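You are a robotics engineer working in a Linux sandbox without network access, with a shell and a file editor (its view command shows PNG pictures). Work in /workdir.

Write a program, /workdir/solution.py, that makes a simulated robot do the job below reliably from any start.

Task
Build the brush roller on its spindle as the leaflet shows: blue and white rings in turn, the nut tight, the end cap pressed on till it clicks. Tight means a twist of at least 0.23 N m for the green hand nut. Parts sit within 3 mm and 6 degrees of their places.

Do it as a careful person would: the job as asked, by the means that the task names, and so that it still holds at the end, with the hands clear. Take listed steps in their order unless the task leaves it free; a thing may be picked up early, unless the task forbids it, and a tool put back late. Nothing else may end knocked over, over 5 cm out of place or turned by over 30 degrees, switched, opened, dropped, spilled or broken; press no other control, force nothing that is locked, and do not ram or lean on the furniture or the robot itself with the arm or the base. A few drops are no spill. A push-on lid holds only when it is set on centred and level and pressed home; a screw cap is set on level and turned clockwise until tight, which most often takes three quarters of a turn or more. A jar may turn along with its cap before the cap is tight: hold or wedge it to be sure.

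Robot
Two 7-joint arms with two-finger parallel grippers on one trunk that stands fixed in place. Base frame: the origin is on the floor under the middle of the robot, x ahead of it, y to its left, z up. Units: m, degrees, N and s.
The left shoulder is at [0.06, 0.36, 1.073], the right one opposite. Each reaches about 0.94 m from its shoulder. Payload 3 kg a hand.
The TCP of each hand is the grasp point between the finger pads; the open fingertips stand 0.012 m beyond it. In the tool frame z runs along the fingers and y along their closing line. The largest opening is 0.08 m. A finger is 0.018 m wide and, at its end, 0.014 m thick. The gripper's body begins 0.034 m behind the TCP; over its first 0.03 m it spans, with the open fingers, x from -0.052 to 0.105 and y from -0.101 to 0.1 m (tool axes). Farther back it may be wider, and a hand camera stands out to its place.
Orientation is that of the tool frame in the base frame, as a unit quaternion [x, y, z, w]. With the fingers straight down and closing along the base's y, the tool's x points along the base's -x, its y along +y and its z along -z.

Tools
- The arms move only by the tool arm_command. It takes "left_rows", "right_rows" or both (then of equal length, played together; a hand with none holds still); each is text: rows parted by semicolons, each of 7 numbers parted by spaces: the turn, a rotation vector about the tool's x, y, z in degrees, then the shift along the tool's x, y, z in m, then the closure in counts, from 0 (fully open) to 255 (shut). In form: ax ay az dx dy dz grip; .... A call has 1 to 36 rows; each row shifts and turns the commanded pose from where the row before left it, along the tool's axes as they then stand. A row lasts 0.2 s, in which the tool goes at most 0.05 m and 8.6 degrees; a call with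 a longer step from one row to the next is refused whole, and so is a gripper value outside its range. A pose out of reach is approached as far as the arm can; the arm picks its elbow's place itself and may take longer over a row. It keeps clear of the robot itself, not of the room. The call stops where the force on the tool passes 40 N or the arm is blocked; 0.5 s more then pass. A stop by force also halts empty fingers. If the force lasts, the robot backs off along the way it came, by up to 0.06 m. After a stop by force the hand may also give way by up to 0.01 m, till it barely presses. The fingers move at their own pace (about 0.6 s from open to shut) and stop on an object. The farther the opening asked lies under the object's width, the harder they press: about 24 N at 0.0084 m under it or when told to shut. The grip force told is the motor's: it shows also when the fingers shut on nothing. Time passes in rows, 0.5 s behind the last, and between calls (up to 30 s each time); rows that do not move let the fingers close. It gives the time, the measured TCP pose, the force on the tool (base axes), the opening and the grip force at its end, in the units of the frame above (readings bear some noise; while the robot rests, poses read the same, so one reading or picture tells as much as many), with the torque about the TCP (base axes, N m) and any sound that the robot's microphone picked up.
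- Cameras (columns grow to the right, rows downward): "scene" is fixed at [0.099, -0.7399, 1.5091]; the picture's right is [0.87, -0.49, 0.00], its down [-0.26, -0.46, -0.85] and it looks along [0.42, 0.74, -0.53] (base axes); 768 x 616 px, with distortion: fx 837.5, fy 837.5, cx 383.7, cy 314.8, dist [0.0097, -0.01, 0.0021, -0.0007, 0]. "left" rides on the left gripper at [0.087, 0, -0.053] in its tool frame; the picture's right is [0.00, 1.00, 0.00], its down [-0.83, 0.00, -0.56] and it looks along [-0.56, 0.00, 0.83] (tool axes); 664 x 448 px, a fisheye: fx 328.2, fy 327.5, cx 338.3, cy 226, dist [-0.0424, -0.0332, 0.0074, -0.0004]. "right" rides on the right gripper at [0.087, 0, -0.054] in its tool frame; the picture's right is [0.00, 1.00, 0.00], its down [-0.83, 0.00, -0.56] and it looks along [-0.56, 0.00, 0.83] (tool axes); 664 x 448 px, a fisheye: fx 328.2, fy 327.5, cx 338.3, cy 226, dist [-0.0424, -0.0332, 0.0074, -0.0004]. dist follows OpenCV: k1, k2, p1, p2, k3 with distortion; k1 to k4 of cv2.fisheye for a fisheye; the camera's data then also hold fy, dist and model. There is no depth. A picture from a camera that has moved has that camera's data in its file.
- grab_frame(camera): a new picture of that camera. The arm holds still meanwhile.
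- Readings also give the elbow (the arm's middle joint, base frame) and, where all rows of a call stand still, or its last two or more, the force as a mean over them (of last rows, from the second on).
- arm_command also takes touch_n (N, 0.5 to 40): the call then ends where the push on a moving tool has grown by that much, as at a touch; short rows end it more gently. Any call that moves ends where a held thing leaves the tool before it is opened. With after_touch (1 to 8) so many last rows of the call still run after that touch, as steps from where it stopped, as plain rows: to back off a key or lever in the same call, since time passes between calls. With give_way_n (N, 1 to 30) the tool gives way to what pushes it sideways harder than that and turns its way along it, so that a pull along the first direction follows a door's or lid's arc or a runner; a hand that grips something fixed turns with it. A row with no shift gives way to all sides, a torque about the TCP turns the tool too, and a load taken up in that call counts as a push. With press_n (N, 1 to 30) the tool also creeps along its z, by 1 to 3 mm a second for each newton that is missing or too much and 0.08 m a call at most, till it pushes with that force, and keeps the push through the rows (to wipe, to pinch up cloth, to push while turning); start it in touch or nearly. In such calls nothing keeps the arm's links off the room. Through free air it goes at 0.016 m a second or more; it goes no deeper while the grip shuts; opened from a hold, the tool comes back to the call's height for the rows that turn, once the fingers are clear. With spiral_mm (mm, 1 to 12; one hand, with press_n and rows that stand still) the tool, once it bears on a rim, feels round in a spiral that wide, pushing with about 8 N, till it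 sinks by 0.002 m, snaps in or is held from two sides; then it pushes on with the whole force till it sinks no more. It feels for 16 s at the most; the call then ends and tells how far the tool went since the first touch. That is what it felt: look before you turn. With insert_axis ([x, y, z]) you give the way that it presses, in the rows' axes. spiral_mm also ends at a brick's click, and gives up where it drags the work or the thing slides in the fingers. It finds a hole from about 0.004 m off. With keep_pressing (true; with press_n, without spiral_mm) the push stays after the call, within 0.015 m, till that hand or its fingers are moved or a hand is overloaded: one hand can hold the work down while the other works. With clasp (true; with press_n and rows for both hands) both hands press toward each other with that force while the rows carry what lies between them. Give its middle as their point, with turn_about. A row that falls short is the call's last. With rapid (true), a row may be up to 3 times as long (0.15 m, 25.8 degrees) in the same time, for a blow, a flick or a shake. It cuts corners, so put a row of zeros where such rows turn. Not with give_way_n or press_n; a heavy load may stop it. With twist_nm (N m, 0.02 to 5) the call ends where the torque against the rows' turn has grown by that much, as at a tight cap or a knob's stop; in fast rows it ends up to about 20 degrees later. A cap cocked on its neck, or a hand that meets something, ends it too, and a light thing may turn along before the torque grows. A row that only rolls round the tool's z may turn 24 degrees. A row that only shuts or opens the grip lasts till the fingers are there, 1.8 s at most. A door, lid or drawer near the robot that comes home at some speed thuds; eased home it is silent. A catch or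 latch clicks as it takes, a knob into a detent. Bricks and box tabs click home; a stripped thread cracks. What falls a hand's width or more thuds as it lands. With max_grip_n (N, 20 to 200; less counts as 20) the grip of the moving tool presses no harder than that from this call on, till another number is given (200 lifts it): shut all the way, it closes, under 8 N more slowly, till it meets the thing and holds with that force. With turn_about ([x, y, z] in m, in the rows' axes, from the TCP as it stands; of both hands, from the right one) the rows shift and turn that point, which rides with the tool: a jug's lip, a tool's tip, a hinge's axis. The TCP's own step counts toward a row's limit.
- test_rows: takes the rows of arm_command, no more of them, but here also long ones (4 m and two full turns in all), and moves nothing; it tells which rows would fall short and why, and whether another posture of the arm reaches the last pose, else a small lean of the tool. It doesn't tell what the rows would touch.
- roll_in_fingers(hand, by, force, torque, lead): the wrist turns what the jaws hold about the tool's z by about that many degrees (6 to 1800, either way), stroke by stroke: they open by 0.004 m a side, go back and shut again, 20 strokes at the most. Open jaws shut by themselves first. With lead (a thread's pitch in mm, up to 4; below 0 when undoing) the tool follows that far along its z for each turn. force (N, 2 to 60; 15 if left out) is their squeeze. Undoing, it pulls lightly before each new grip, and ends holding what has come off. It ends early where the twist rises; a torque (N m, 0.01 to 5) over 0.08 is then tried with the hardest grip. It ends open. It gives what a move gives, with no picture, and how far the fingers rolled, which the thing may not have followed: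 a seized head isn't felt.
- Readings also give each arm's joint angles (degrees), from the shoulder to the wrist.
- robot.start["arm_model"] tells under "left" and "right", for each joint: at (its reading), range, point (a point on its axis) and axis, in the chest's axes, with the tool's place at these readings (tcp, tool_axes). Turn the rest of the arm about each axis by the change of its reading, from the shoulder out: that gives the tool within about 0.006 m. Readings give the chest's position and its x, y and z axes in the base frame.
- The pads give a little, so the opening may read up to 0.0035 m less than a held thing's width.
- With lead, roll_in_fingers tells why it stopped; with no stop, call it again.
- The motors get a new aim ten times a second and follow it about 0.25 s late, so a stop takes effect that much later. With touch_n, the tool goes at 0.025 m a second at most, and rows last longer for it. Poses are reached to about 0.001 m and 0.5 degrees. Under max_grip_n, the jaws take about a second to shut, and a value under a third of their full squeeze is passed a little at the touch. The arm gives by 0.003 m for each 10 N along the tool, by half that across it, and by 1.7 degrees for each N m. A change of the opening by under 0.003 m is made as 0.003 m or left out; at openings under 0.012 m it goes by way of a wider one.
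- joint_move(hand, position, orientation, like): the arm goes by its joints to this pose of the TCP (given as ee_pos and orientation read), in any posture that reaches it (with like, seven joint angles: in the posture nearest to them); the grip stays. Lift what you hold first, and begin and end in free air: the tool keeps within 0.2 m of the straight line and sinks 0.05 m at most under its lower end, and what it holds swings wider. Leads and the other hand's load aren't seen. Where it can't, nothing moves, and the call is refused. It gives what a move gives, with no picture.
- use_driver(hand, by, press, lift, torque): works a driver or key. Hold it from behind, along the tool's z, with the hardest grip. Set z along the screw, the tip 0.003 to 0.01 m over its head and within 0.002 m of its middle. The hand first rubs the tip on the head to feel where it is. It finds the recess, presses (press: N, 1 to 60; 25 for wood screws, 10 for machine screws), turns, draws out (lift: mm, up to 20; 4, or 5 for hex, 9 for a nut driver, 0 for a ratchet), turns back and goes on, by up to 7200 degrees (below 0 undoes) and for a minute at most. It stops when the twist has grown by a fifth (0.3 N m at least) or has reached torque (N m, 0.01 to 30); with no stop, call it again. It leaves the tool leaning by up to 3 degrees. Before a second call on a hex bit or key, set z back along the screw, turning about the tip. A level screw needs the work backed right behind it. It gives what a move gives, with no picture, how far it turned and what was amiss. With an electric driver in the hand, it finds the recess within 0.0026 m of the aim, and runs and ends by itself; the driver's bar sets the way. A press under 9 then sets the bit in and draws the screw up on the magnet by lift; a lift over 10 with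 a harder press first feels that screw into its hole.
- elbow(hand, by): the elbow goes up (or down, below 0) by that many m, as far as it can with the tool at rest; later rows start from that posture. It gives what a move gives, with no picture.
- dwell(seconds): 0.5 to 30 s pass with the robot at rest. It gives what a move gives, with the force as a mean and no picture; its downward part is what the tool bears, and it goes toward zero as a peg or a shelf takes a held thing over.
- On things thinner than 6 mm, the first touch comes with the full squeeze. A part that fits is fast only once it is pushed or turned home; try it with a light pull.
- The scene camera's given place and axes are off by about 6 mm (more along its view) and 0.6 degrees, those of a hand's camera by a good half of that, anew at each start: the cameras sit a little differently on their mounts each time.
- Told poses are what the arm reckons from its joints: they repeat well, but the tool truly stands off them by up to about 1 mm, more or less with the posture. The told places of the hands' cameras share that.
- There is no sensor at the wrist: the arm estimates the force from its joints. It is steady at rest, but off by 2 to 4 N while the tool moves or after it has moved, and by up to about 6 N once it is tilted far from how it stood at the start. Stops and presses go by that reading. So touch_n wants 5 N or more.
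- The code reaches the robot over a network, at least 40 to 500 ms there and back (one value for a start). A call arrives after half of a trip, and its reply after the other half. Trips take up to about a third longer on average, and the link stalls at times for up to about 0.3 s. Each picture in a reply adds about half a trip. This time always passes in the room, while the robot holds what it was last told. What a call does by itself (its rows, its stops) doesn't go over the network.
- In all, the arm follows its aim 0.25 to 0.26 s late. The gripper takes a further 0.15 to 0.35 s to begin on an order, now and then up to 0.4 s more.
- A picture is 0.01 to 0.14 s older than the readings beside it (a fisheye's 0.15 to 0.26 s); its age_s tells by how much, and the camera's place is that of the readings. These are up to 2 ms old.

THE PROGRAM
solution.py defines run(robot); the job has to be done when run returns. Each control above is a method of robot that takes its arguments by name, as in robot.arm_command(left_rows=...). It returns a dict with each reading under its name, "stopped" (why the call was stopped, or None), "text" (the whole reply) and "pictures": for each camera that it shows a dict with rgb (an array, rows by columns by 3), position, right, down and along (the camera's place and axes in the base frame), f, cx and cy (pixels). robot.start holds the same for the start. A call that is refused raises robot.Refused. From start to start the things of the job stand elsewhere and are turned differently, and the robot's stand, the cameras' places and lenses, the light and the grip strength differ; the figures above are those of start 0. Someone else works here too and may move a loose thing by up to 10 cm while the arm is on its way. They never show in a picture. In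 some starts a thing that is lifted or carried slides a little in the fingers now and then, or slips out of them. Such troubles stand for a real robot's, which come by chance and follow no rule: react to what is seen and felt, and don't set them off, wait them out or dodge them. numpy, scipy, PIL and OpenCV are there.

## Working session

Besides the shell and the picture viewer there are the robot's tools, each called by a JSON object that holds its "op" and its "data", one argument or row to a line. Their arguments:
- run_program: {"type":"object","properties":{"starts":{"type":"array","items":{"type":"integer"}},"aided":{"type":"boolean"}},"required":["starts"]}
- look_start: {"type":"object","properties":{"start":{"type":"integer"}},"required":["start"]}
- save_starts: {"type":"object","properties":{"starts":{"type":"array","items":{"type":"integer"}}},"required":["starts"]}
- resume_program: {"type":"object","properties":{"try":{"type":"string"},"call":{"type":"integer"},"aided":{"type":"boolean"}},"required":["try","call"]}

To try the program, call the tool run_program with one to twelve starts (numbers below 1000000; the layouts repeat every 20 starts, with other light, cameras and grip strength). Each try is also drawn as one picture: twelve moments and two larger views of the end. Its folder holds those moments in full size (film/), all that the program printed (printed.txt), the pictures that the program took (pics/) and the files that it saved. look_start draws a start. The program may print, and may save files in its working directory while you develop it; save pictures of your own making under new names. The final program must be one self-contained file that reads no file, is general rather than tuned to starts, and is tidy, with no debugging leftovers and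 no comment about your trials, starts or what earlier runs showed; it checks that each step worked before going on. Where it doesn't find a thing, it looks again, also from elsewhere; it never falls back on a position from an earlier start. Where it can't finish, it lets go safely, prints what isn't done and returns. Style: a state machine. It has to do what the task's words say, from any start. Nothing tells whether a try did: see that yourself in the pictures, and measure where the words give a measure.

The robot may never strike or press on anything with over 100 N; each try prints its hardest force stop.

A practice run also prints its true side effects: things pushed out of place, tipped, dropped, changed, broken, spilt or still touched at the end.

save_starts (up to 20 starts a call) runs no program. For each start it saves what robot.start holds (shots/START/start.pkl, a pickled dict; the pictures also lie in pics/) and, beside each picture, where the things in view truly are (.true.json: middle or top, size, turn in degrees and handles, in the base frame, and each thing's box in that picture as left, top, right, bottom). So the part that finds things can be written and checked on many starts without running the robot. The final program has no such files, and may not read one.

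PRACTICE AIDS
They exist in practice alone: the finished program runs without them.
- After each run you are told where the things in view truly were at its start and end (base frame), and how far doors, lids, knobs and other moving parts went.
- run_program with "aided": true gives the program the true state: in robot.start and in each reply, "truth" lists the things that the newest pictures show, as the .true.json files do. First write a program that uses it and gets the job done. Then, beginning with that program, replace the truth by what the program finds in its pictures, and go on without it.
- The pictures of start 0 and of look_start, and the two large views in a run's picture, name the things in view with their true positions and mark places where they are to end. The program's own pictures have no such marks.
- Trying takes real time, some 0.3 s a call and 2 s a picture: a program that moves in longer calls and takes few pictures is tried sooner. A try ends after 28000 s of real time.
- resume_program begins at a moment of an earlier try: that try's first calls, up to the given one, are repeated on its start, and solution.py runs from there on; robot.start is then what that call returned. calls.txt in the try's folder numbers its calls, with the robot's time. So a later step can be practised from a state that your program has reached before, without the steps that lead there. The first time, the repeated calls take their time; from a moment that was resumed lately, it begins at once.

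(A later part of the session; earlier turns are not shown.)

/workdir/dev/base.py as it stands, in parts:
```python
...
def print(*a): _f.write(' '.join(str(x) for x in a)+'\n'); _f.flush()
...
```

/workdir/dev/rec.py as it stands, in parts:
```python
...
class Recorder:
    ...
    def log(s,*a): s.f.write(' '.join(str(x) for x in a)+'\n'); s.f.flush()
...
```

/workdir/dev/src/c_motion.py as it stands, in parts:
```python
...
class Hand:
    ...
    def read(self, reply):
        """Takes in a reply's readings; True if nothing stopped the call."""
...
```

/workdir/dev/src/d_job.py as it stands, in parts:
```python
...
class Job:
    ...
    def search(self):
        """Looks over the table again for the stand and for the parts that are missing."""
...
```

```bash
cd /workdir/dev; cat ../runs/009_start43/printed.txt; cat > sumlog.py <<'EOF'
import sys,re,glob,ast,numpy as np
STD='choose approach take withdraw align thread release check'.split()
for run in sorted(glob.glob('/workdir/runs/'+sys.argv[1])):
    try: L=open(run+'/log.txt').read().split('\n')
    except FileNotFoundError: continue
    print('##',run.split('/')[-1],L[-2][:150] if L[-2].startswith('runs') else 'NO END')
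    steps={}; cur=None; q={}; stops={}
    for l in L:
        if l.startswith('====='):
            _,i,k,s,n=l.split(); cur=(int(i),k); steps.setdefault(cur,[]).append(s)
        elif l.startswith('   '):
            w=l.split(); m=re.search(r'q=([\d.]+)',l)
            if m and w[0]!='plan_grasp': q.setdefault(w[0],[]).append((float(m.group(1)),cur[1]))
            if w[0]=='find_on_spindle' and 'proud' in l: q.setdefault('proud',[]).append(float(re.search(r'proud=([-\d.]+)',l).group(1))); q.setdefault('like',[]).append((float(re.search(r'like=([-\d.]+)',l).group(1)),cur[1]))
            if w[0]=='fit_part':
                d=ast.literal_eval(re.search(r'd=(\[.*?\])',l).group(1))
                if max(map(abs,d))>2.5: steps[cur].append(f'(slid {d})')
            if 'NONE' in l or 'GONE' in l: steps[cur].append(f'({w[0]} none)')
        elif ('STOP' in l or 'REFUSED' in l) and cur:
            t=l.split('STOP')[-1].strip()
            t={'the force on the tool ch':'touch','it sank and bears again,':'sank','the twist at the wrist r':'torque','the held thing left the ':'LEFT'}.get(t[:24],t[:60])
            z=re.search(r'p=\[.*?, .*?, (.*?)\]',l); steps[cur].append(f"[{l.split()[0]} {t} {z.group(1) if z else ''}]")
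        if 'snap' in l or 'crack' in l: steps[cur].append('[snap]' if 'snap' in l else '[CRACK]')
        if 'Traceback' in l: print('\n'.join(L[L.index(l):]))
    for (i,k),s in steps.items():
        t=' '.join(s).replace('choose approach take withdraw align','A').replace('thread release check','B').replace(' next_part','').replace('survey ','',1)
        if t not in('A B','finish'): print('  ',i,k,t)
    print('   min',{k:min(v) for k,v in q.items() if k!='proud'},'proud',q.get('proud'))
EOF
python sumlog.py '009*'; sed -n '/12 nut tighten/,$p' ../runs/009_start20/log.txt | grep -v " look " | cut -c1-250
```

```text
## 009_start12 runs 452 t 873.0 mounts [[1.4, -3.3, 3.3, 1.1, -1.2, -0.2], [-2.1, 1.5, -1.6, 1.1, -3.2, -2.0]]
   1 blue choose approach take withdraw [#66 LEFT 1.0628] lost check (find_on_spindle none) A B
   2 spacer choose approach (still_there none) withdraw choose search A (slid [-0.3, 1.0, 4.3]) B
   12 nut A B tighten [#409 torque 0.9603] [#410 torque 0.9605] release check
   13 cap A B press_cap [#445 touch 0.9928] [snap] check
   min {'find_stand': (0.36, 'cog'), 'identify': (0.4, 'cog'), 'fit_part': (0.43, 'white'), 'fit_spindle': (0.32, 'bush'), 'find_on_spindle': (0.31, 'white'), 'like': (0.67, 'white')} proud [-2.5, -2.4, -2.8, -4.3, -2.3, -2.9, -3.0, -4.4, -2.5, -2.6, -2.2, -2.5, 4.2, 6.4, -3.1, -1.7, -2.5]
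## 009_start20 runs 417 t 873.3 mounts [[0.9, -1.6, -3.2, -1.6, -4.3, 2.4], [2.9, -0.2, 7.2, -5.5, -2.7, -1.2]]
   0 cog A thread [#50 touch 0.9486] [#51 sank 0.9378] release check
   12 nut A B tighten [#372 torque 0.9603] [#373 torque 0.9598] release check
   13 cap A thread [#399 touch 0.979] release check press_cap [#410 touch 0.9928] [snap] check
   min {'find_stand': (0.34, 'cog'), 'identify': (0.42, 'disc'), 'fit_part': (0.38, 'disc'), 'fit_spindle': (0.28, 'spacer'), 'find_on_spindle': (0.32, 'white'), 'like': (0.78, 'white')} proud [-4.0, -4.3, -2.5, -3.5, -3.2, -5.0, -4.0, -4.8, -3.7, -4.6, -2.6, -3.4, 3.8, 6.4, -3.3, -0.7, -2.6]
## 009_start43 NO END
   0 cog survey
   min {'find_stand': (0.35, 'cog'), 'identify': (0.58, 'cog')} proud None
## 009_start57 NO END
   0 cog survey
   min {'find_stand': (0.34, 'cog')} proud None
===== 12 nut tighten 1
#362 612s l join p=[0.6621, 0.1453, 1.0624] e=[-20.0, 0.2, -0.2] F=[-0.7, 1.2, -0.3] Mz=0.03 w=0.08  
#363 613s l  p=[0.7101, 0.0875, 1.0135] e=[-20.4, -0.1, 0.2] F=[0.7, -0.1, -1.1] Mz=0.02 w=0.051  
#365 616s l  p=[0.7366, 0.1586, 1.0139] e=[-20.4, -0.1, -0.1] F=[0.9, -1.6, -0.4] Mz=-0.03 w=0.051  
   find_on_spindle 0.2s nut [0.6893, 0.1352, 0.962] tilt=0 q=0.48 like=0.97 proud=6.4 err=[-0.7, 0.2, -2.0] tilt=0
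#367 617s l  p=[0.6898, 0.1349, 1.0068] e=[-20.4, -0.1, 0.0] F=[0.7, 0.0, -0.5] Mz=0.0 w=0.051  
#368 618s l  p=[0.6891, 0.1353, 0.9978] e=[-19.9, -0.1, 0.0] F=[1.2, 0.2, -0.2] Mz=-0.03 w=0.051  
#369 621s l {'touch_n': 7} p=[0.6888, 0.1356, 0.9663] e=[-20.4, -0.1, -0.1] F=[0.9, -0.3, 0.3] Mz=0.04 w=0.051  
#370 688s l roll{'by': 1800, 'force': 20, 'torque': 0.35, 'lead': 1.25} p=[0.6894, 0.1356, 0.9626] e=[118.7, -0.3, -0.5] F=[1.2, 0.3, -0.2] Mz=-0.04 w=0.0536  ['fingers rolled: 1120.0', 'strokes: 7']
#371 753s l roll{'by': 1800, 'force': 20, 'torque': 0.35, 'lead': 1.25} p=[0.6886, 0.1353, 0.9603] e=[128.1, -0.5, -0.5] F=[1.1, 0.5, 0.9] Mz=0.0 w=0.0534  ['fingers rolled: 890.0', 'strokes: 6']
#372 779s l roll{'by': 1800, 'force': 20, 'torque': 0.35, 'lead': 1.25} p=[0.6891, 0.1349, 0.9603] e=[-170.5, 0.2, -0.1] F=[0.9, 0.2, -0.3] Mz=-0.05 w=0.0536 STOP the twist at the wrist rose to the torque asked for ['fingers rolled: 135.0', 'strokes:
#373 796s l roll{'by': 180, 'force': 20, 'torque': 0.35, 'lead': 1.25} p=[0.6887, 0.135, 0.9598] e=[-174.8, 0.5, 0.1] F=[0.5, 0.3, 0.0] Mz=0.08 w=0.0526 STOP the twist at the wrist rose to the torque asked for ['fingers rolled: 53.0', 'strokes: 2']
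===== 12 nut release 2
#374 797s l  p=[0.6887, 0.1351, 0.9598] e=[-174.8, 0.5, 0.1] F=[0.6, 0.4, 0.0] Mz=0.1 w=0.0526  
#375 798s l  p=[0.6885, 0.1353, 1.0224] e=[-174.8, 0.5, 0.1] F=[2.1, -0.8, -1.2] Mz=-0.01 w=0.0526  
===== 12 nut check 2
#376 800s l  p=[0.6887, 0.1356, 1.0621] e=[-174.8, 0.5, 0.1] F=[0.8, 0.1, -0.8] Mz=-0.15 w=0.0526  
#377 804s l join p=[0.6257, 0.1583, 1.0627] e=[-19.6, -0.1, 0.1] F=[1.2, -0.3, -0.3] Mz=-0.02 w=0.0526  
#378 806s l  p=[0.627, 0.1577, 1.0615] e=[-19.6, -0.1, 0.1] F=[1.2, -0.4, -0.6] Mz=-0.11 w=0.0795  
   track_stand 0.1s [0.6918, 0.1345, 0.7491] yaw=-0.9
   find_on_spindle 0.1s nut [0.6907, 0.1344, 0.9523] tilt=0 q=0.51 like=0.90 proud=-3.3 err=[0.7, -0.6, -3.7] tilt=0
===== 12 nut next_part 1
===== 13 cap choose 1
   plan_grasp 0.3s cap [0.6998, -0.1361, 0.757] tilt=0 q=0.63 -> right yaw=20 lean=10 open=0.032 cost=1.7
===== 13 cap approach 1
#380 809s l join p=[0.4198, 0.4704, 1.0998] e=[-0.0, -0.2, 0.1] F=[1.1, 0.0, 0.4] Mz=0.01 w=0.0795  
#381 812s r join p=[0.7012, -0.1354, 1.0624] e=[20.1, 9.9, 0.1] F=[-1.2, -1.1, -0.8] Mz=-0.06 w=0.08  
#382 814s r  p=[0.7011, -0.1358, 1.0625] e=[20.0, 9.9, -0.2] F=[-1.6, -0.7, -0.7] Mz=-0.08 w=0.0326  
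#384 817s r  p=[0.7001, -0.1355, 0.8536] e=[20.0, 10.3, -0.1] F=[-1.7, 0.3, -0.2] Mz=0.05 w=0.0326  
#386 819s r  p=[0.7016, -0.1358, 0.7994] e=[20.1, 9.9, 0.2] F=[-0.5, -0.6, -1.0] Mz=0.04 w=0.0326  
   identify 0.3s cap [0.6999, -0.1356, 0.7563] tilt=0 q=0.60 err=[0.9, 0.4, -0.7] tilt=0 [(0, np.float64(0.6), 1.0), (95, np.float64(0.55), 1.0), (95, np.float64(0.56), 1.0), (95, np.float64(0.5), 1.0)]
===== 13 cap take 1
#388 822s r {'touch_n': 7} p=[0.7013, -0.1347, 0.7639] e=[19.8, 10.0, -0.0] F=[-1.6, -0.2, -0.1] Mz=0.07 w=0.0326  
#389 824s r  p=[0.7013, -0.1346, 0.7639] e=[19.8, 9.9, -0.0] F=[-1.6, -0.1, -0.3] Mz=0.07 w=0.0163  
===== 13 cap withdraw 1
#390 826s r  p=[0.7022, -0.1353, 1.0615] e=[20.2, 10.1, 0.1] F=[-0.4, -0.9, -1.0] Mz=-0.11 w=0.0163  
===== 13 cap align 1
#391 830s r join p=[0.6585, 0.11, 1.0694] e=[178.4, 9.9, -0.1] F=[0.0, -1.2, -0.9] Mz=-0.05 w=0.0163  
#392 832s r  p=[0.6633, 0.1757, 1.0166] e=[179.5, 9.9, 0.4] F=[-0.4, -0.9, -0.3] Mz=0.07 w=0.0163  
#394 835s r  p=[0.662, 0.0941, 1.0168] e=[178.8, 9.8, -0.3] F=[-1.0, 1.3, -0.3] Mz=0.01 w=0.0163  
   fit_part 0.2s held [2.4, -0.4, 6.9] d=[2.1, -0.4, -0.9] pitch=1.3 q=0.54 err=[0.5, 0.4, -0.6] tilt=0
   fit_spindle 0.1s [0.6895, 0.1352, 0.7487] q=0.47 shift=[-2.4, 0.7, -0.4]
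===== 13 cap thread 1
#396 837s r  p=[0.6864, 0.1353, 1.0061] e=[179.0, 8.7, -0.2] F=[-0.6, -1.0, 0.1] Mz=0.07 w=0.0163  
#397 838s r  p=[0.6864, 0.1353, 0.9972] e=[178.9, 8.9, 0.3] F=[-0.8, 0.4, 1.7] Mz=-0.06 w=0.0163  
#398 839s r  p=[0.6854, 0.1346, 0.9884] e=[179.0, 8.3, -0.1] F=[-0.4, -0.9, 1.2] Mz=0.12 w=0.0163  
#399 840s r {'touch_n': 6} p=[0.6862, 0.1348, 0.979] e=[179.0, 8.3, -0.1] F=[0.7, 0.1, 3.7] Mz=0.21 w=0.0163 STOP  the force on the tool changed by as much as was asked 
===== 13 cap release 1
#400 842s r  p=[0.6859, 0.1348, 0.9785] e=[179.0, 8.3, -0.1] F=[-0.4, -0.3, 1.9] Mz=0.12 w=0.0323  
#401 843s r  p=[0.686, 0.1348, 1.0218] e=[179.0, 8.3, -0.1] F=[-1.1, 0.6, -0.9] Mz=-0.14 w=0.0323  
===== 13 cap check 1
#402 844s r  p=[0.6858, 0.1345, 1.062] e=[179.0, 8.3, -0.1] F=[-0.6, 0.3, -0.8] Mz=0.01 w=0.0323  
#403 848s r join p=[0.6372, 0.0911, 1.0626] e=[38.2, 0.0, -0.1] F=[-1.3, -0.3, -1.3] Mz=-0.01 w=0.0323  
#404 850s r  p=[0.6363, 0.0919, 1.0617] e=[37.8, 0.1, -0.1] F=[-1.5, -0.6, -0.4] Mz=-0.04 w=0.08  
   track_stand 0.1s [0.6929, 0.1364, 0.7491] yaw=-0.5
   find_on_spindle 0.1s cap [0.6922, 0.1369, 0.9699] tilt=0 q=0.63 like=1.00 proud=-0.7 err=[3.2, 1.9, -3.1] tilt=0
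===== 13 cap press_cap 1
#406 854s r join p=[0.4194, -0.4703, 1.0998] e=[-0.1, -0.1, 0.2] F=[-0.1, 0.2, -0.3] Mz=-0.02 w=0.08  
#407 857s l join p=[0.6628, 0.1468, 1.0624] e=[-20.6, 0.0, 0.2] F=[0.8, 0.1, 0.6] Mz=-0.06 w=0.0795  
#408 859s l  p=[0.6624, 0.1471, 1.0622] e=[-20.6, 0.0, 0.2] F=[0.8, -0.4, 0.7] Mz=-0.05 w=0.0  
#409 860s l  p=[0.6925, 0.1365, 1.0046] e=[-20.5, -0.0, -0.2] F=[0.7, -1.1, 0.8] Mz=0.02 w=0.0  
#410 862s l {'touch_n': 6} p=[0.6927, 0.1374, 0.9928] e=[-20.5, -0.1, -0.3] F=[1.9, -0.5, 0.9] Mz=-0.04 w=0.0 STOP  the force on the tool changed by as much as was asked 
#411 865s l {'press_n': 26, 'insert_axis': [0.001, 0.006, 1.0]} p=[0.6928, 0.1372, 0.9911] e=[-20.5, -0.2, -0.1] F=[-5.5, 4.2, 26.2] Mz=-0.06 w=0.0  ['heard: snap']
#412 866s l  p=[0.6923, 0.1374, 1.0027] e=[-20.6, -0.0, -0.2] F=[-0.1, 0.0, -0.5] Mz=-0.05 w=0.0  
===== 13 cap check 2
#413 867s l  p=[0.6919, 0.1375, 1.0628] e=[-20.6, -0.0, -0.2] F=[0.0, -0.2, 0.1] Mz=-0.12 w=0.0  
#414 869s l join p=[0.6272, 0.1599, 1.0621] e=[-19.6, -0.2, -0.1] F=[1.2, 0.1, 0.7] Mz=-0.09 w=0.0  
#415 870s l  p=[0.6266, 0.1598, 1.062] e=[-19.1, 0.4, 0.2] F=[1.1, -0.4, 0.5] Mz=0.0 w=0.08  
   track_stand 0.0s [0.6918, 0.1347, 0.7491] yaw=-0.7
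   find_on_spindle 0.1s cap [0.6912, 0.1342, 0.968] tilt=0 q=0.64 like=1.00 proud=-2.6 err=[1.2, -0.8, -4.0] tilt=0
===== 13 cap next_part 1
===== 14 cap finish 1
#417 873s l join p=[0.4199, 0.4704, 1.1002] e=[-0.1, -0.1, -0.1] F=[1.1, -0.6, -0.7] Mz=-0.05 w=0.08  
runs 417 t 873.3 mounts [[0.9, -1.6, -3.2, -1.6, -4.3, 2.4], [2.9, -0.2, 7.2, -5.5, -2.7, -1.2]]
```

```bash
cd /workdir/dev; sed -n '368,376p' ../runs/009_start20/calls.txt | cut -c1-150; cat > e7.py <<'EOF'
import numpy as np
from scipy.spatial.transform import Rotation
def run(robot):
    out=open('log.txt','w')
    def truth():
        T=robot.grab_frame(camera='scene')['truth']
        return [(t['name'][-9:],t['yaw'],t['centre'][2]) for t in T if 'nut' in t['name'] or 'stand' in t['name']]
    def st(L):
        e=Rotation.from_quat(L['left_orientation']).as_matrix(); return f"yaw={np.degrees(np.arctan2(e[1,1],e[0,1])):.1f} Mz={L['left_moment'][2]} F={L['left_force']} w={L['left_width']} {L['stopped'] or ''} {[l for l in L['text'].splitlines() if 'heard' in l]}"
    L=robot.arm_command(left_rows='0 0 -20 0 0 0 84;0 0 -20 0 0 0 84;0 0 -5 0 0 0 84;0 0 0 0 0 0 84'); print(st(L),truth(),file=out)
    L=robot.arm_command(left_rows='0 0 0 0 0 0 255',max_grip_n=200); print(st(L),truth(),file=out)
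    for i in range(40):
        d=0.5 if i<6 else 1.5 if i<16 else 3
        L=robot.arm_command(left_rows=f'0 0 {d} 0 0 0 255;0 0 0 0 0 0 255;0 0 0 0 0 0 255;0 0 0 0 0 0 255'); print(st(L),truth() if i%2 else '',file=out,flush=True)
        if abs(L['left_moment'][2])>1.2: break
    robot.arm_command(left_rows='0 0 0 0 0 0 84;0 0 0 0 0 0 84;0 0 0 0 0 0 84;0 0 0 0 0 -0.03 84')
EOF
cp e7.py ../solution.py
```

```text
368 618.4 s arm_command
369 620.7 s arm_command
370 687.8 s roll_in_fingers
371 752.9 s roll_in_fingers
372 778.6 s roll_in_fingers
373 795.8 s roll_in_fingers
374 796.9 s arm_command
375 798.3 s arm_command
376 799.5 s arm_command
```

{"op": "resume_program", "data": {
  "try": "runs/009_start20",
  "call": 373,
  "aided": true
}}

```text
start 20: the program ran to its end; ended at 877 s after 65 calls; force stops 0; side effects: none; picture: runs/010_start20/film.png
truly, at the start (base frame, m): yellow drive cog middle [0.801, 0.379, 0.756], turned 88.0 degrees; stiff blue brush ring middle [0.569, 0.275, 0.758], turned -74.0 degrees; orange spacer middle [0.734, 0.416, 0.756], turned -76.0 degrees; soft white brush ring middle [0.584, 0.07, 0.758], turned -168.0 degrees; orange spacer middle [0.524, 0.378, 0.746], turned -8.0 degrees; stiff blue brush ring middle [0.69, 0.26, 0.758], turned -90.0 degrees; orange spacer middle [0.807, 0.085, 0.756], turned -121.0 degrees; soft white brush ring middle [0.581, -0.098, 0.758], turned -22.0 degrees; orange spacer middle [0.784, -0.053, 0.756], turned 80.0 degrees; stiff blue brush ring middle [0.606, 0.378, 0.758], turned -23.0 degrees; black guard disc middle [0.717, -0.057, 0.754], turned 115.0 degrees; brass bush middle [0.825, 0.258, 0.756], turned -131.0 degrees; green hand nut middle [0.775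, 0.01, 0.757], turned -90.0 degrees; red end cap middle [0.699, -0.136, 0.757], turned 104.0 degrees; spindle stand middle [0.69, 0.135, 0.861], turned -90.0 degrees; scrubber roller kit board middle [0.69, 0.135, 0.745], turned -90.0 degrees
truly, at the end (base frame, m): yellow drive cog middle [0.69, 0.135, 0.792], turned 89.0 degrees; stiff blue brush ring middle [0.689, 0.135, 0.917], turned -89.0 degrees; orange spacer middle [0.689, 0.136, 0.875], turned -91.0 degrees; soft white brush ring middle [0.69, 0.135, 0.889], turned -147.0 degrees; orange spacer middle [0.69, 0.135, 0.903], turned -29.0 degrees; stiff blue brush ring middle [0.689, 0.135, 0.806], turned -90.0 degrees; orange spacer middle [0.689, 0.135, 0.82], turned -146.0 degrees; soft white brush ring middle [0.689, 0.135, 0.834], turned 149.0 degrees; orange spacer middle [0.689, 0.135, 0.847], turned 120.0 degrees; stiff blue brush ring middle [0.689, 0.136, 0.861], turned -30.0 degrees; black guard disc middle [0.689, 0.135, 0.929], turned -90.0 degrees; brass bush middle [0.69, 0.135, 0.943], turned 168.0 degrees; green hand nut middle [0.69, 0.135, 0.956], turned -105.0 degrees; red end cap middle [0.699, -0.136, 0.757], turned 104.0 degrees; spindle stand middle [0.69, 0.135, 0.861], turned -91.0 degrees; scrubber roller kit board middle [0.69, 0.135, 0.745], turned -90.0 degrees
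```

```bash
cd /workdir/runs; cut -c1-170 010_start20/log.txt
```

```text
yaw=-39.8 Mz=0.02 F=[0.3, 0.7, -0.6] w=0.0526  [] [(' hand nut', -99.0, 0.956), ('dle stand', -91.0, 0.861)]
yaw=-39.9 Mz=0.02 F=[-1.3, 1.3, 1.7] w=0.0354  [] [(' hand nut', -99.0, 0.956), ('dle stand', -91.0, 0.861)]
yaw=-40.1 Mz=0.14 F=[3.0, -1.2, -0.1] w=0.0354  [] 
yaw=-40.3 Mz=0.24 F=[-1.3, 1.0, 1.0] w=0.0354  [] [(' hand nut', -99.0, 0.956), ('dle stand', -91.0, 0.861)]
yaw=-41.0 Mz=0.17 F=[1.6, 0.1, -0.2] w=0.0354  [] 
yaw=-41.3 Mz=0.14 F=[-0.2, 0.3, 1.2] w=0.0354  [] [(' hand nut', -99.0, 0.956), ('dle stand', -91.0, 0.861)]
yaw=-42.1 Mz=0.12 F=[2.4, -0.8, -0.5] w=0.0354  [] 
yaw=-42.4 Mz=0.08 F=[5.2, -1.9, 0.0] w=0.0354  [] [(' hand nut', -99.0, 0.956), ('dle stand', -91.0, 0.861)]
yaw=-43.8 Mz=0.11 F=[3.5, 0.1, 0.5] w=0.0354  [] 
yaw=-45.3 Mz=0.18 F=[-0.1, 1.3, 1.9] w=0.0352  [] [(' hand nut', -99.0, 0.956), ('dle stand', -91.0, 0.861)]
yaw=-47.1 Mz=0.2 F=[-1.0, 0.9, -0.1] w=0.035  [] 
yaw=-48.5 Mz=0.09 F=[1.8, -1.9, -0.4] w=0.035  [] [(' hand nut', -99.0, 0.956), ('dle stand', -91.0, 0.861)]
yaw=-49.9 Mz=0.11 F=[2.1, -1.1, 0.2] w=0.0347  [] 
yaw=-51.4 Mz=0.03 F=[0.8, -0.3, -0.1] w=0.0347  [] [(' hand nut', -99.0, 0.956), ('dle stand', -91.0, 0.861)]
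yaw=-52.9 Mz=0.12 F=[-1.0, 0.8, 0.4] w=0.0346  [] 
yaw=-54.3 Mz=0.34 F=[3.5, -0.6, -0.5] w=0.0346  [] [(' hand nut', -100.0, 0.956), ('dle stand', -91.0, 0.861)]
yaw=-55.6 Mz=0.37 F=[-0.9, -0.3, 1.4] w=0.0346  [] 
yaw=-57.1 Mz=0.49 F=[0.5, 0.8, 0.8] w=0.0346  [] [(' hand nut', -101.0, 0.956), ('dle stand', -91.0, 0.861)]
yaw=-60.0 Mz=0.3 F=[1.4, -1.3, 0.1] w=0.0347  [] 
yaw=-63.2 Mz=0.26 F=[2.0, 0.4, 0.5] w=0.035  [] [(' hand nut', -102.0, 0.956), ('dle stand', -91.0, 0.861)]
yaw=-66.3 Mz=0.14 F=[3.7, -1.4, 0.3] w=0.0352  [] 
yaw=-69.1 Mz=0.19 F=[-0.5, 0.2, 0.7] w=0.0354  [] [(' hand nut', -102.0, 0.956), ('dle stand', -91.0, 0.861)]
yaw=-72.3 Mz=0.14 F=[0.8, -0.2, 1.3] w=0.0354  [] 
yaw=-75.3 Mz=0.2 F=[-0.3, 1.4, 0.3] w=0.0354  [] [(' hand nut', -103.0, 0.956), ('dle stand', -91.0, 0.861)]
yaw=-78.6 Mz=-0.07 F=[0.9, -0.8, -0.4] w=0.0352  [] 
yaw=-81.5 Mz=0.06 F=[2.2, -0.1, 0.5] w=0.035  [] [(' hand nut', -103.0, 0.956), ('dle stand', -91.0, 0.861)]
yaw=-84.7 Mz=-0.21 F=[2.8, -0.5, -0.3] w=0.0347  [] 
yaw=-87.4 Mz=0.18 F=[2.7, -1.3, 0.4] w=0.0346  [] [(' hand nut', -103.0, 0.956), ('dle stand', -91.0, 0.861)]
yaw=-90.3 Mz=0.4 F=[-0.5, -0.7, 0.4] w=0.0346  [] 
yaw=-93.1 Mz=0.37 F=[1.1, 0.3, 0.6] w=0.0349  [] [(' hand nut', -103.0, 0.956), ('dle stand', -91.0, 0.861)]
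yaw=-96.1 Mz=0.35 F=[0.7, 1.2, 0.6] w=0.035  [] 
yaw=-99.3 Mz=0.13 F=[0.7, 0.8, -0.5] w=0.0354  [] [(' hand nut', -104.0, 0.956), ('dle stand', -91.0, 0.861)]
yaw=-102.3 Mz=0.25 F=[1.8, 0.6, 1.2] w=0.0354  [] 
yaw=-105.3 Mz=0.05 F=[0.3, 0.7, -0.5] w=0.0354  [] [(' hand nut', -104.0, 0.956), ('dle stand', -91.0, 0.861)]
yaw=-108.4 Mz=0.11 F=[2.1, -0.3, 0.9] w=0.0354  [] 
yaw=-111.7 Mz=0.0 F=[0.8, -0.1, 0.6] w=0.035  [] [(' hand nut', -104.0, 0.956), ('dle stand', -91.0, 0.861)]
yaw=-114.6 Mz=-0.08 F=[0.6, 0.2, 1.0] w=0.0349  [] 
yaw=-117.5 Mz=0.12 F=[1.1, 0.2, -0.3] w=0.0346  [] [(' hand nut', -104.0, 0.956), ('dle stand', -91.0, 0.861)]
yaw=-120.1 Mz=0.42 F=[3.7, -1.8, 0.2] w=0.0346  [] 
yaw=-123.2 Mz=0.49 F=[2.1, 0.4, 0.1] w=0.0347  [] [(' hand nut', -105.0, 0.956), ('dle stand', -91.0, 0.861)]
yaw=-126.1 Mz=0.35 F=[1.8, 0.3, -0.3] w=0.035  [] 
yaw=-129.2 Mz=0.24 F=[-0.1, 1.6, 0.3] w=0.0352  [] [(' hand nut', -105.0, 0.956), ('dle stand', -91.0, 0.861)]
```

```bash
cd /workdir/dev; cat > e7.py <<'EOF'
import numpy as np
from scipy.spatial.transform import Rotation
def run(robot):
    out=open('log.txt','w')
    def truth():
        T=robot.grab_frame(camera='scene')['truth']
        return [t['yaw'] for t in T if 'nut' in t['name']][0]
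    def st(L):
        e=Rotation.from_quat(L['left_orientation']).as_matrix(); return f"{np.degrees(np.arctan2(e[1,1],e[0,1])):.1f} {L['left_moment'][2]} {L['left_width']} {L['left_grasp_force']} {truth()}"
    Z=';0 0 0 0 0 0 255'*4
    L=robot.arm_command(left_rows='0 0 -20 0 0 0 84;0 0 -20 0 0 0 84;0 0 -5 0 0 0 84;0 0 0 0 0 0 84')
    L=robot.arm_command(left_rows='0 0 0 0 0 0 255'); print(st(L),file=out)
    for rep in range(2):
        for i in range(9):
            L=robot.arm_command(left_rows='0 0 -8 0 0 0 255'+Z); print('back',st(L),file=out,flush=True)
        for i in range(30):
            L=robot.arm_command(left_rows='0 0 2.6 0 0 0 255'+Z); print('fwd',st(L),file=out,flush=True)
    robot.arm_command(left_rows='0 0 0 0 0 0 84;0 0 0 0 0 0 84;0 0 0 0 0 0 84;0 0 0 0 0 -0.03 84')
EOF
cp e7.py ../solution.py
```

```text
(no output)
```

{"op": "resume_program", "data": {
  "try": "runs/009_start20",
  "call": 373,
  "aided": true
}}

```text
start 20: the program ran to its end; ended at 982 s after 160 calls; force stops 0; side effects: none; picture: runs/011_start20/film.png
truly, at the start (base frame, m): yellow drive cog middle [0.801, 0.379, 0.756], turned 88.0 degrees; stiff blue brush ring middle [0.569, 0.275, 0.758], turned -74.0 degrees; orange spacer middle [0.734, 0.416, 0.756], turned -76.0 degrees; soft white brush ring middle [0.584, 0.07, 0.758], turned -168.0 degrees; orange spacer middle [0.524, 0.378, 0.746], turned -8.0 degrees; stiff blue brush ring middle [0.69, 0.26, 0.758], turned -90.0 degrees; orange spacer middle [0.807, 0.085, 0.756], turned -121.0 degrees; soft white brush ring middle [0.581, -0.098, 0.758], turned -22.0 degrees; orange spacer middle [0.784, -0.053, 0.756], turned 80.0 degrees; stiff blue brush ring middle [0.606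, 0.378, 0.758], turned -23.0 degrees; black guard disc middle [0.717, -0.057, 0.754], turned 115.0 degrees; brass bush middle [0.825, 0.258, 0.756], turned -131.0 degrees; green hand nut middle [0.775, 0.01, 0.757], turned -90.0 degrees; red end cap middle [0.699, -0.136, 0.757], turned 104.0 degrees; spindle stand middle [0.69, 0.135, 0.861], turned -90.0 degrees; scrubber roller kit board middle [0.69, 0.135, 0.745], turned -90.0 degrees
truly, at the end (base frame, m): yellow drive cog middle [0.689, 0.134, 0.792], turned 88.0 degrees; stiff blue brush ring middle [0.688, 0.134, 0.917], turned -90.0 degrees; orange spacer middle [0.689, 0.134, 0.875], turned -91.0 degrees; soft white brush ring middle [0.689, 0.134, 0.889], turned -147.0 degrees; orange spacer middle [0.689, 0.134, 0.903], turned -30.0 degrees; stiff blue brush ring middle [0.689, 0.134, 0.806], turned -91.0 degrees; orange spacer middle [0.688, 0.133, 0.82], turned -146.0 degrees; soft white brush ring middle [0.688, 0.134, 0.834], turned 149.0 degrees; orange spacer middle [0.689, 0.134, 0.847], turned 119.0 degrees; stiff blue brush ring middle [0.689, 0.134, 0.861], turned -31.0 degrees; black guard disc middle [0.688, 0.134, 0.929], turned -91.0 degrees; brass bush middle [0.689, 0.133, 0.943], turned 167.0 degrees; green hand nut middle [0.689, 0.134, 0.956], turned -107.0 degrees; red end cap middle [0.699, -0.136, 0.757], turned 104.0 degrees; spindle stand middle [0.689, 0.134, 0.861], turned -92.0 degrees; scrubber roller kit board middle [0.69, 0.135, 0.745], turned -90.0 degrees
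```

```bash
cd /workdir/runs; cut -c1-170 011_start20/log.txt | paste - - - 
```

```text
-39.8 0.04 0.0354 23.2 -99.0	back -32.1 -0.15 0.0352 22.9 -98.0	back -24.0 -0.22 0.0346 23.4 -98.0
back -16.0 -0.26 0.0346 23.0 -92.0	back -8.1 -0.09 0.0346 22.7 -84.0	back 0.2 -0.1 0.0346 22.8 -76.0
back 8.0 0.06 0.0346 23.0 -68.0	back 16.3 -0.04 0.0346 23.4 -59.0	back 24.2 -0.04 0.0346 22.7 -51.0
back 32.3 -0.01 0.0346 22.9 -43.0	fwd 29.7 -0.08 0.0346 23.0 -46.0	fwd 27.1 -0.08 0.0346 22.8 -49.0
fwd 24.5 0.01 0.0346 23.2 -51.0	fwd 22.0 -0.05 0.0346 22.5 -54.0	fwd 19.3 0.04 0.0346 22.5 -56.0
fwd 16.7 -0.07 0.0346 22.9 -59.0	fwd 14.0 -0.1 0.0346 23.3 -62.0	fwd 11.8 -0.07 0.0346 23.1 -64.0
fwd 8.9 0.06 0.0346 22.7 -67.0	fwd 6.2 -0.04 0.0346 23.0 -69.0	fwd 3.8 -0.01 0.0346 22.6 -72.0
fwd 1.1 0.04 0.0346 23.3 -74.0	fwd -1.5 -0.04 0.0346 23.1 -77.0	fwd -3.9 0.17 0.0346 23.7 -79.0
fwd -6.3 0.14 0.0346 22.4 -82.0	fwd -8.9 0.18 0.0346 22.5 -84.0	fwd -11.4 0.17 0.0346 23.1 -87.0
fwd -14.0 0.22 0.0346 23.4 -89.0	fwd -16.5 0.21 0.0346 22.9 -92.0	fwd -19.3 0.17 0.0346 22.9 -94.0
fwd -21.8 0.4 0.0346 22.5 -96.0	fwd -24.3 0.23 0.0346 22.8 -99.0	fwd -26.8 0.15 0.0346 23.2 -101.0
fwd -29.6 0.28 0.0346 22.7 -103.0	fwd -32.3 0.19 0.0347 22.5 -104.0	fwd -35.0 0.29 0.0349 22.7 -104.0
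fwd -37.5 0.24 0.0352 22.5 -105.0	fwd -40.2 0.28 0.0354 22.6 -105.0	fwd -42.8 0.19 0.0354 22.9 -105.0
fwd -45.3 0.17 0.0354 22.9 -105.0	back -38.1 -0.11 0.0352 23.2 -105.0	back -30.0 -0.13 0.0346 23.5 -105.0
back -22.2 -0.28 0.035 23.3 -104.0	back -14.1 -0.19 0.0354 23.1 -104.0	back -6.0 -0.1 0.035 22.8 -103.0
back 1.9 -0.19 0.0346 23.1 -103.0	back 9.7 -0.21 0.0346 23.0 -96.0	back 18.1 -0.12 0.0346 23.2 -88.0
back 26.1 -0.13 0.0346 22.6 -80.0	fwd 23.9 0.14 0.0346 23.3 -82.0	fwd 21.3 0.07 0.0346 23.1 -84.0
fwd 18.8 0.1 0.0346 22.9 -87.0	fwd 16.5 0.17 0.0346 22.7 -89.0	fwd 13.6 0.18 0.0346 23.0 -92.0
fwd 11.3 0.22 0.0346 23.4 -94.0	fwd 8.8 0.31 0.0346 23.3 -96.0	fwd 6.0 0.35 0.0346 22.8 -98.0
fwd 3.7 0.35 0.0346 22.7 -100.0	fwd 1.1 0.31 0.0346 22.8 -103.0	fwd -1.9 0.24 0.0347 23.1 -103.0
fwd -4.5 0.24 0.035 22.9 -103.0	fwd -7.0 0.33 0.0352 22.8 -104.0	fwd -9.7 0.27 0.0354 22.8 -104.0
fwd -12.3 0.22 0.0354 23.1 -104.0	fwd -15.0 0.19 0.0354 22.8 -104.0	fwd -17.5 0.18 0.0354 22.7 -104.0
fwd -20.4 0.16 0.0352 23.0 -104.0	fwd -22.7 0.12 0.035 23.0 -104.0	fwd -25.6 0.08 0.0347 23.0 -104.0
fwd -28.2 0.11 0.0346 22.9 -104.0	fwd -30.3 0.39 0.0346 23.2 -105.0	fwd -33.0 0.27 0.0346 23.0 -106.0
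fwd -35.6 0.37 0.0349 23.1 -106.0	fwd -38.2 0.46 0.035 22.7 -106.0	fwd -41.1 0.21 0.0354 23.2 -107.0
fwd -43.2 0.26 0.0354 23.0 -107.0	fwd -46.0 0.15 0.0354 23.1 -107.0	fwd -48.6 0.28 0.0354 22.8 -107.0
fwd -51.7 0.18 0.0354 23.0 -107.0		
```

```bash
cd /workdir && ls -la . dev dev/src && cat dev/build.sh
```

```text
.:
total 36
drwxr-xr-x  7 agent agent 4096 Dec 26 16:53 .
drwxr-xr-x 22 root  root  4096 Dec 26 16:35 ..
drwxr-xr-x  3 agent agent 4096 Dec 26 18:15 dev
drwxr-xr-x  2 agent agent 4096 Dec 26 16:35 pics
drwxr-xr-x 23 agent agent 4096 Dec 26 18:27 runs
drwxr-xr-x 22 agent agent 4096 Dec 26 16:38 shots
-rw-r--r--  1 agent agent 1041 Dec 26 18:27 solution.py
drwxr-xr-x  3 agent agent 4096 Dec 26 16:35 start0

dev:
total 18136
drwxr-xr-x 3 agent agent    4096 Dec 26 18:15 .
drwxr-xr-x 7 agent agent    4096 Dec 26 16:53 ..
-rw-r--r-- 1 agent agent    2760 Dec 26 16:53 base.py
-rwxr-xr-x 1 agent agent     314 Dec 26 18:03 build.sh
-rw-r--r-- 1 agent agent    2331 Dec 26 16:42 cam.py
-rw-r--r-- 1 agent agent    2688 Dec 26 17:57 data.py
-rw-r--r-- 1 agent agent     984 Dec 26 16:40 e1.py
-rw-r--r-- 1 agent agent    2427 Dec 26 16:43 e2.py
-rw-r--r-- 1 agent agent    1516 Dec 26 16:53 e3.py
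-rw-r--r-- 1 agent agent     706 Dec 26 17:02 e4.py
-rw-r--r-- 1 agent agent    6065 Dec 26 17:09 e5.py
-rw-r--r-- 1 agent agent    6311 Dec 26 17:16 e6.py
-rw-r--r-- 1 agent agent    1041 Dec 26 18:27 e7.py
-rw-r--r-- 1 agent agent    1491 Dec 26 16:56 kin.py
-rw-r--r-- 1 agent agent  959215 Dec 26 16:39 l1.png
-rw-r--r-- 1 agent agent 1685218 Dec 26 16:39 l2.png
-rw-r--r-- 1 agent agent    2124 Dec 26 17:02 rec.py
-rw-r--r-- 1 agent agent 4565621 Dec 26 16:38 scene_a.png
-rw-r--r-- 1 agent agent 4375527 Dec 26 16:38 scene_b.png
-rw-r--r-- 1 agent agent 4344693 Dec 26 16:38 scene_c.png
-rw-r--r-- 1 agent agent     938 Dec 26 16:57 sph.py
drwxr-xr-x 2 agent agent    4096 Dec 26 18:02 src
-rw-r--r-- 1 agent agent    2077 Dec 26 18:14 sumlog.py
-rw-r--r-- 1 agent agent     403 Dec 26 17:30 t1.py
-rw-r--r-- 1 agent agent    1060 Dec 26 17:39 t10.py
-rw-r--r-- 1 agent agent     858 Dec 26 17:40 t11.py
-rw-r--r-- 1 agent agent    1607 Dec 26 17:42 t12.py
-rw-r--r-- 1 agent agent    1492 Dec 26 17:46 t13.py
-rw-r--r-- 1 agent agent    1163 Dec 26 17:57 t14.py
-rw-r--r-- 1 agent agent    1315 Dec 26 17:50 t15.py
-rw-r--r-- 1 agent agent     560 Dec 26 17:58 t16.py
-rw-r--r-- 1 agent agent     336 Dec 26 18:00 t17.py
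-rw-r--r-- 1 agent agent    1104 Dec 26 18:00 t18.py
-rw-r--r-- 1 agent agent     342 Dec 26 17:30 t2.py
-rw-r--r-- 1 agent agent    1893 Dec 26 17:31 t3.py
-rw-r--r-- 1 agent agent    1176 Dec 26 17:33 t4.py
-rw-r--r-- 1 agent agent    2293 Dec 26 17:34 t5.py
-rw-r--r-- 1 agent agent    1642 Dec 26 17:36 t6.py
-rw-r--r-- 1 agent agent    2203 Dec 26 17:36 t7.py
-rw-r--r-- 1 agent agent     737 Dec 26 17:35 t8.py
-rw-r--r-- 1 agent agent    1363 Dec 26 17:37 t9.py
-rw-r--r-- 1 agent agent    1706 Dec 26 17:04 t_cal.py
-rw-r--r-- 1 agent agent    1993 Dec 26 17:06 t_hard.py
-rw-r--r-- 1 agent agent    1489 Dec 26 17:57 t_plan.py
-rw-r--r-- 1 agent agent     328 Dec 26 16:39 truth.py
-rw-r--r-- 1 agent agent 2451378 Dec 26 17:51 v.png
-rw-r--r-- 1 agent agent    2571 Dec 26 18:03 wrap.py

dev/src:
total 96
drwxr-xr-x 2 agent agent  4096 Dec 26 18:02 .
drwxr-xr-x 3 agent agent  4096 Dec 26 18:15 ..
-rw-r--r-- 1 agent agent  5402 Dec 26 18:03 a_head.py
-rw-r--r-- 1 agent agent  7075 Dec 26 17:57 b_view.py
-rw-r--r-- 1 agent agent 11055 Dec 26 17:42 b_vz_fit.py
-rw-r--r-- 1 agent agent 13603 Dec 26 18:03 c_motion.py
-rw-r--r-- 1 agent agent  7977 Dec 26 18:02 c_survey.py
-rw-r--r-- 1 agent agent  6582 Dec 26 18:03 c_tparts.py
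-rw-r--r-- 1 agent agent  7283 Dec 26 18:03 c_uplan.py
-rw-r--r-- 1 agent agent 16785 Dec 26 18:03 d_job.py
#!/bin/bash
# build.sh [dev [extra.py]]
cd /workdir/dev
if [ "$1" = dev ]; then cat src/*.py rec.py wrap.py $2 > ../solution.py; else cat src/*.py > ../solution.py; fi
python -m pyflakes ../solution.py 2>/dev/null | head; python -c "import ast;ast.parse(open('/workdir/solution.py').read())"; wc -l ../solution.py
```

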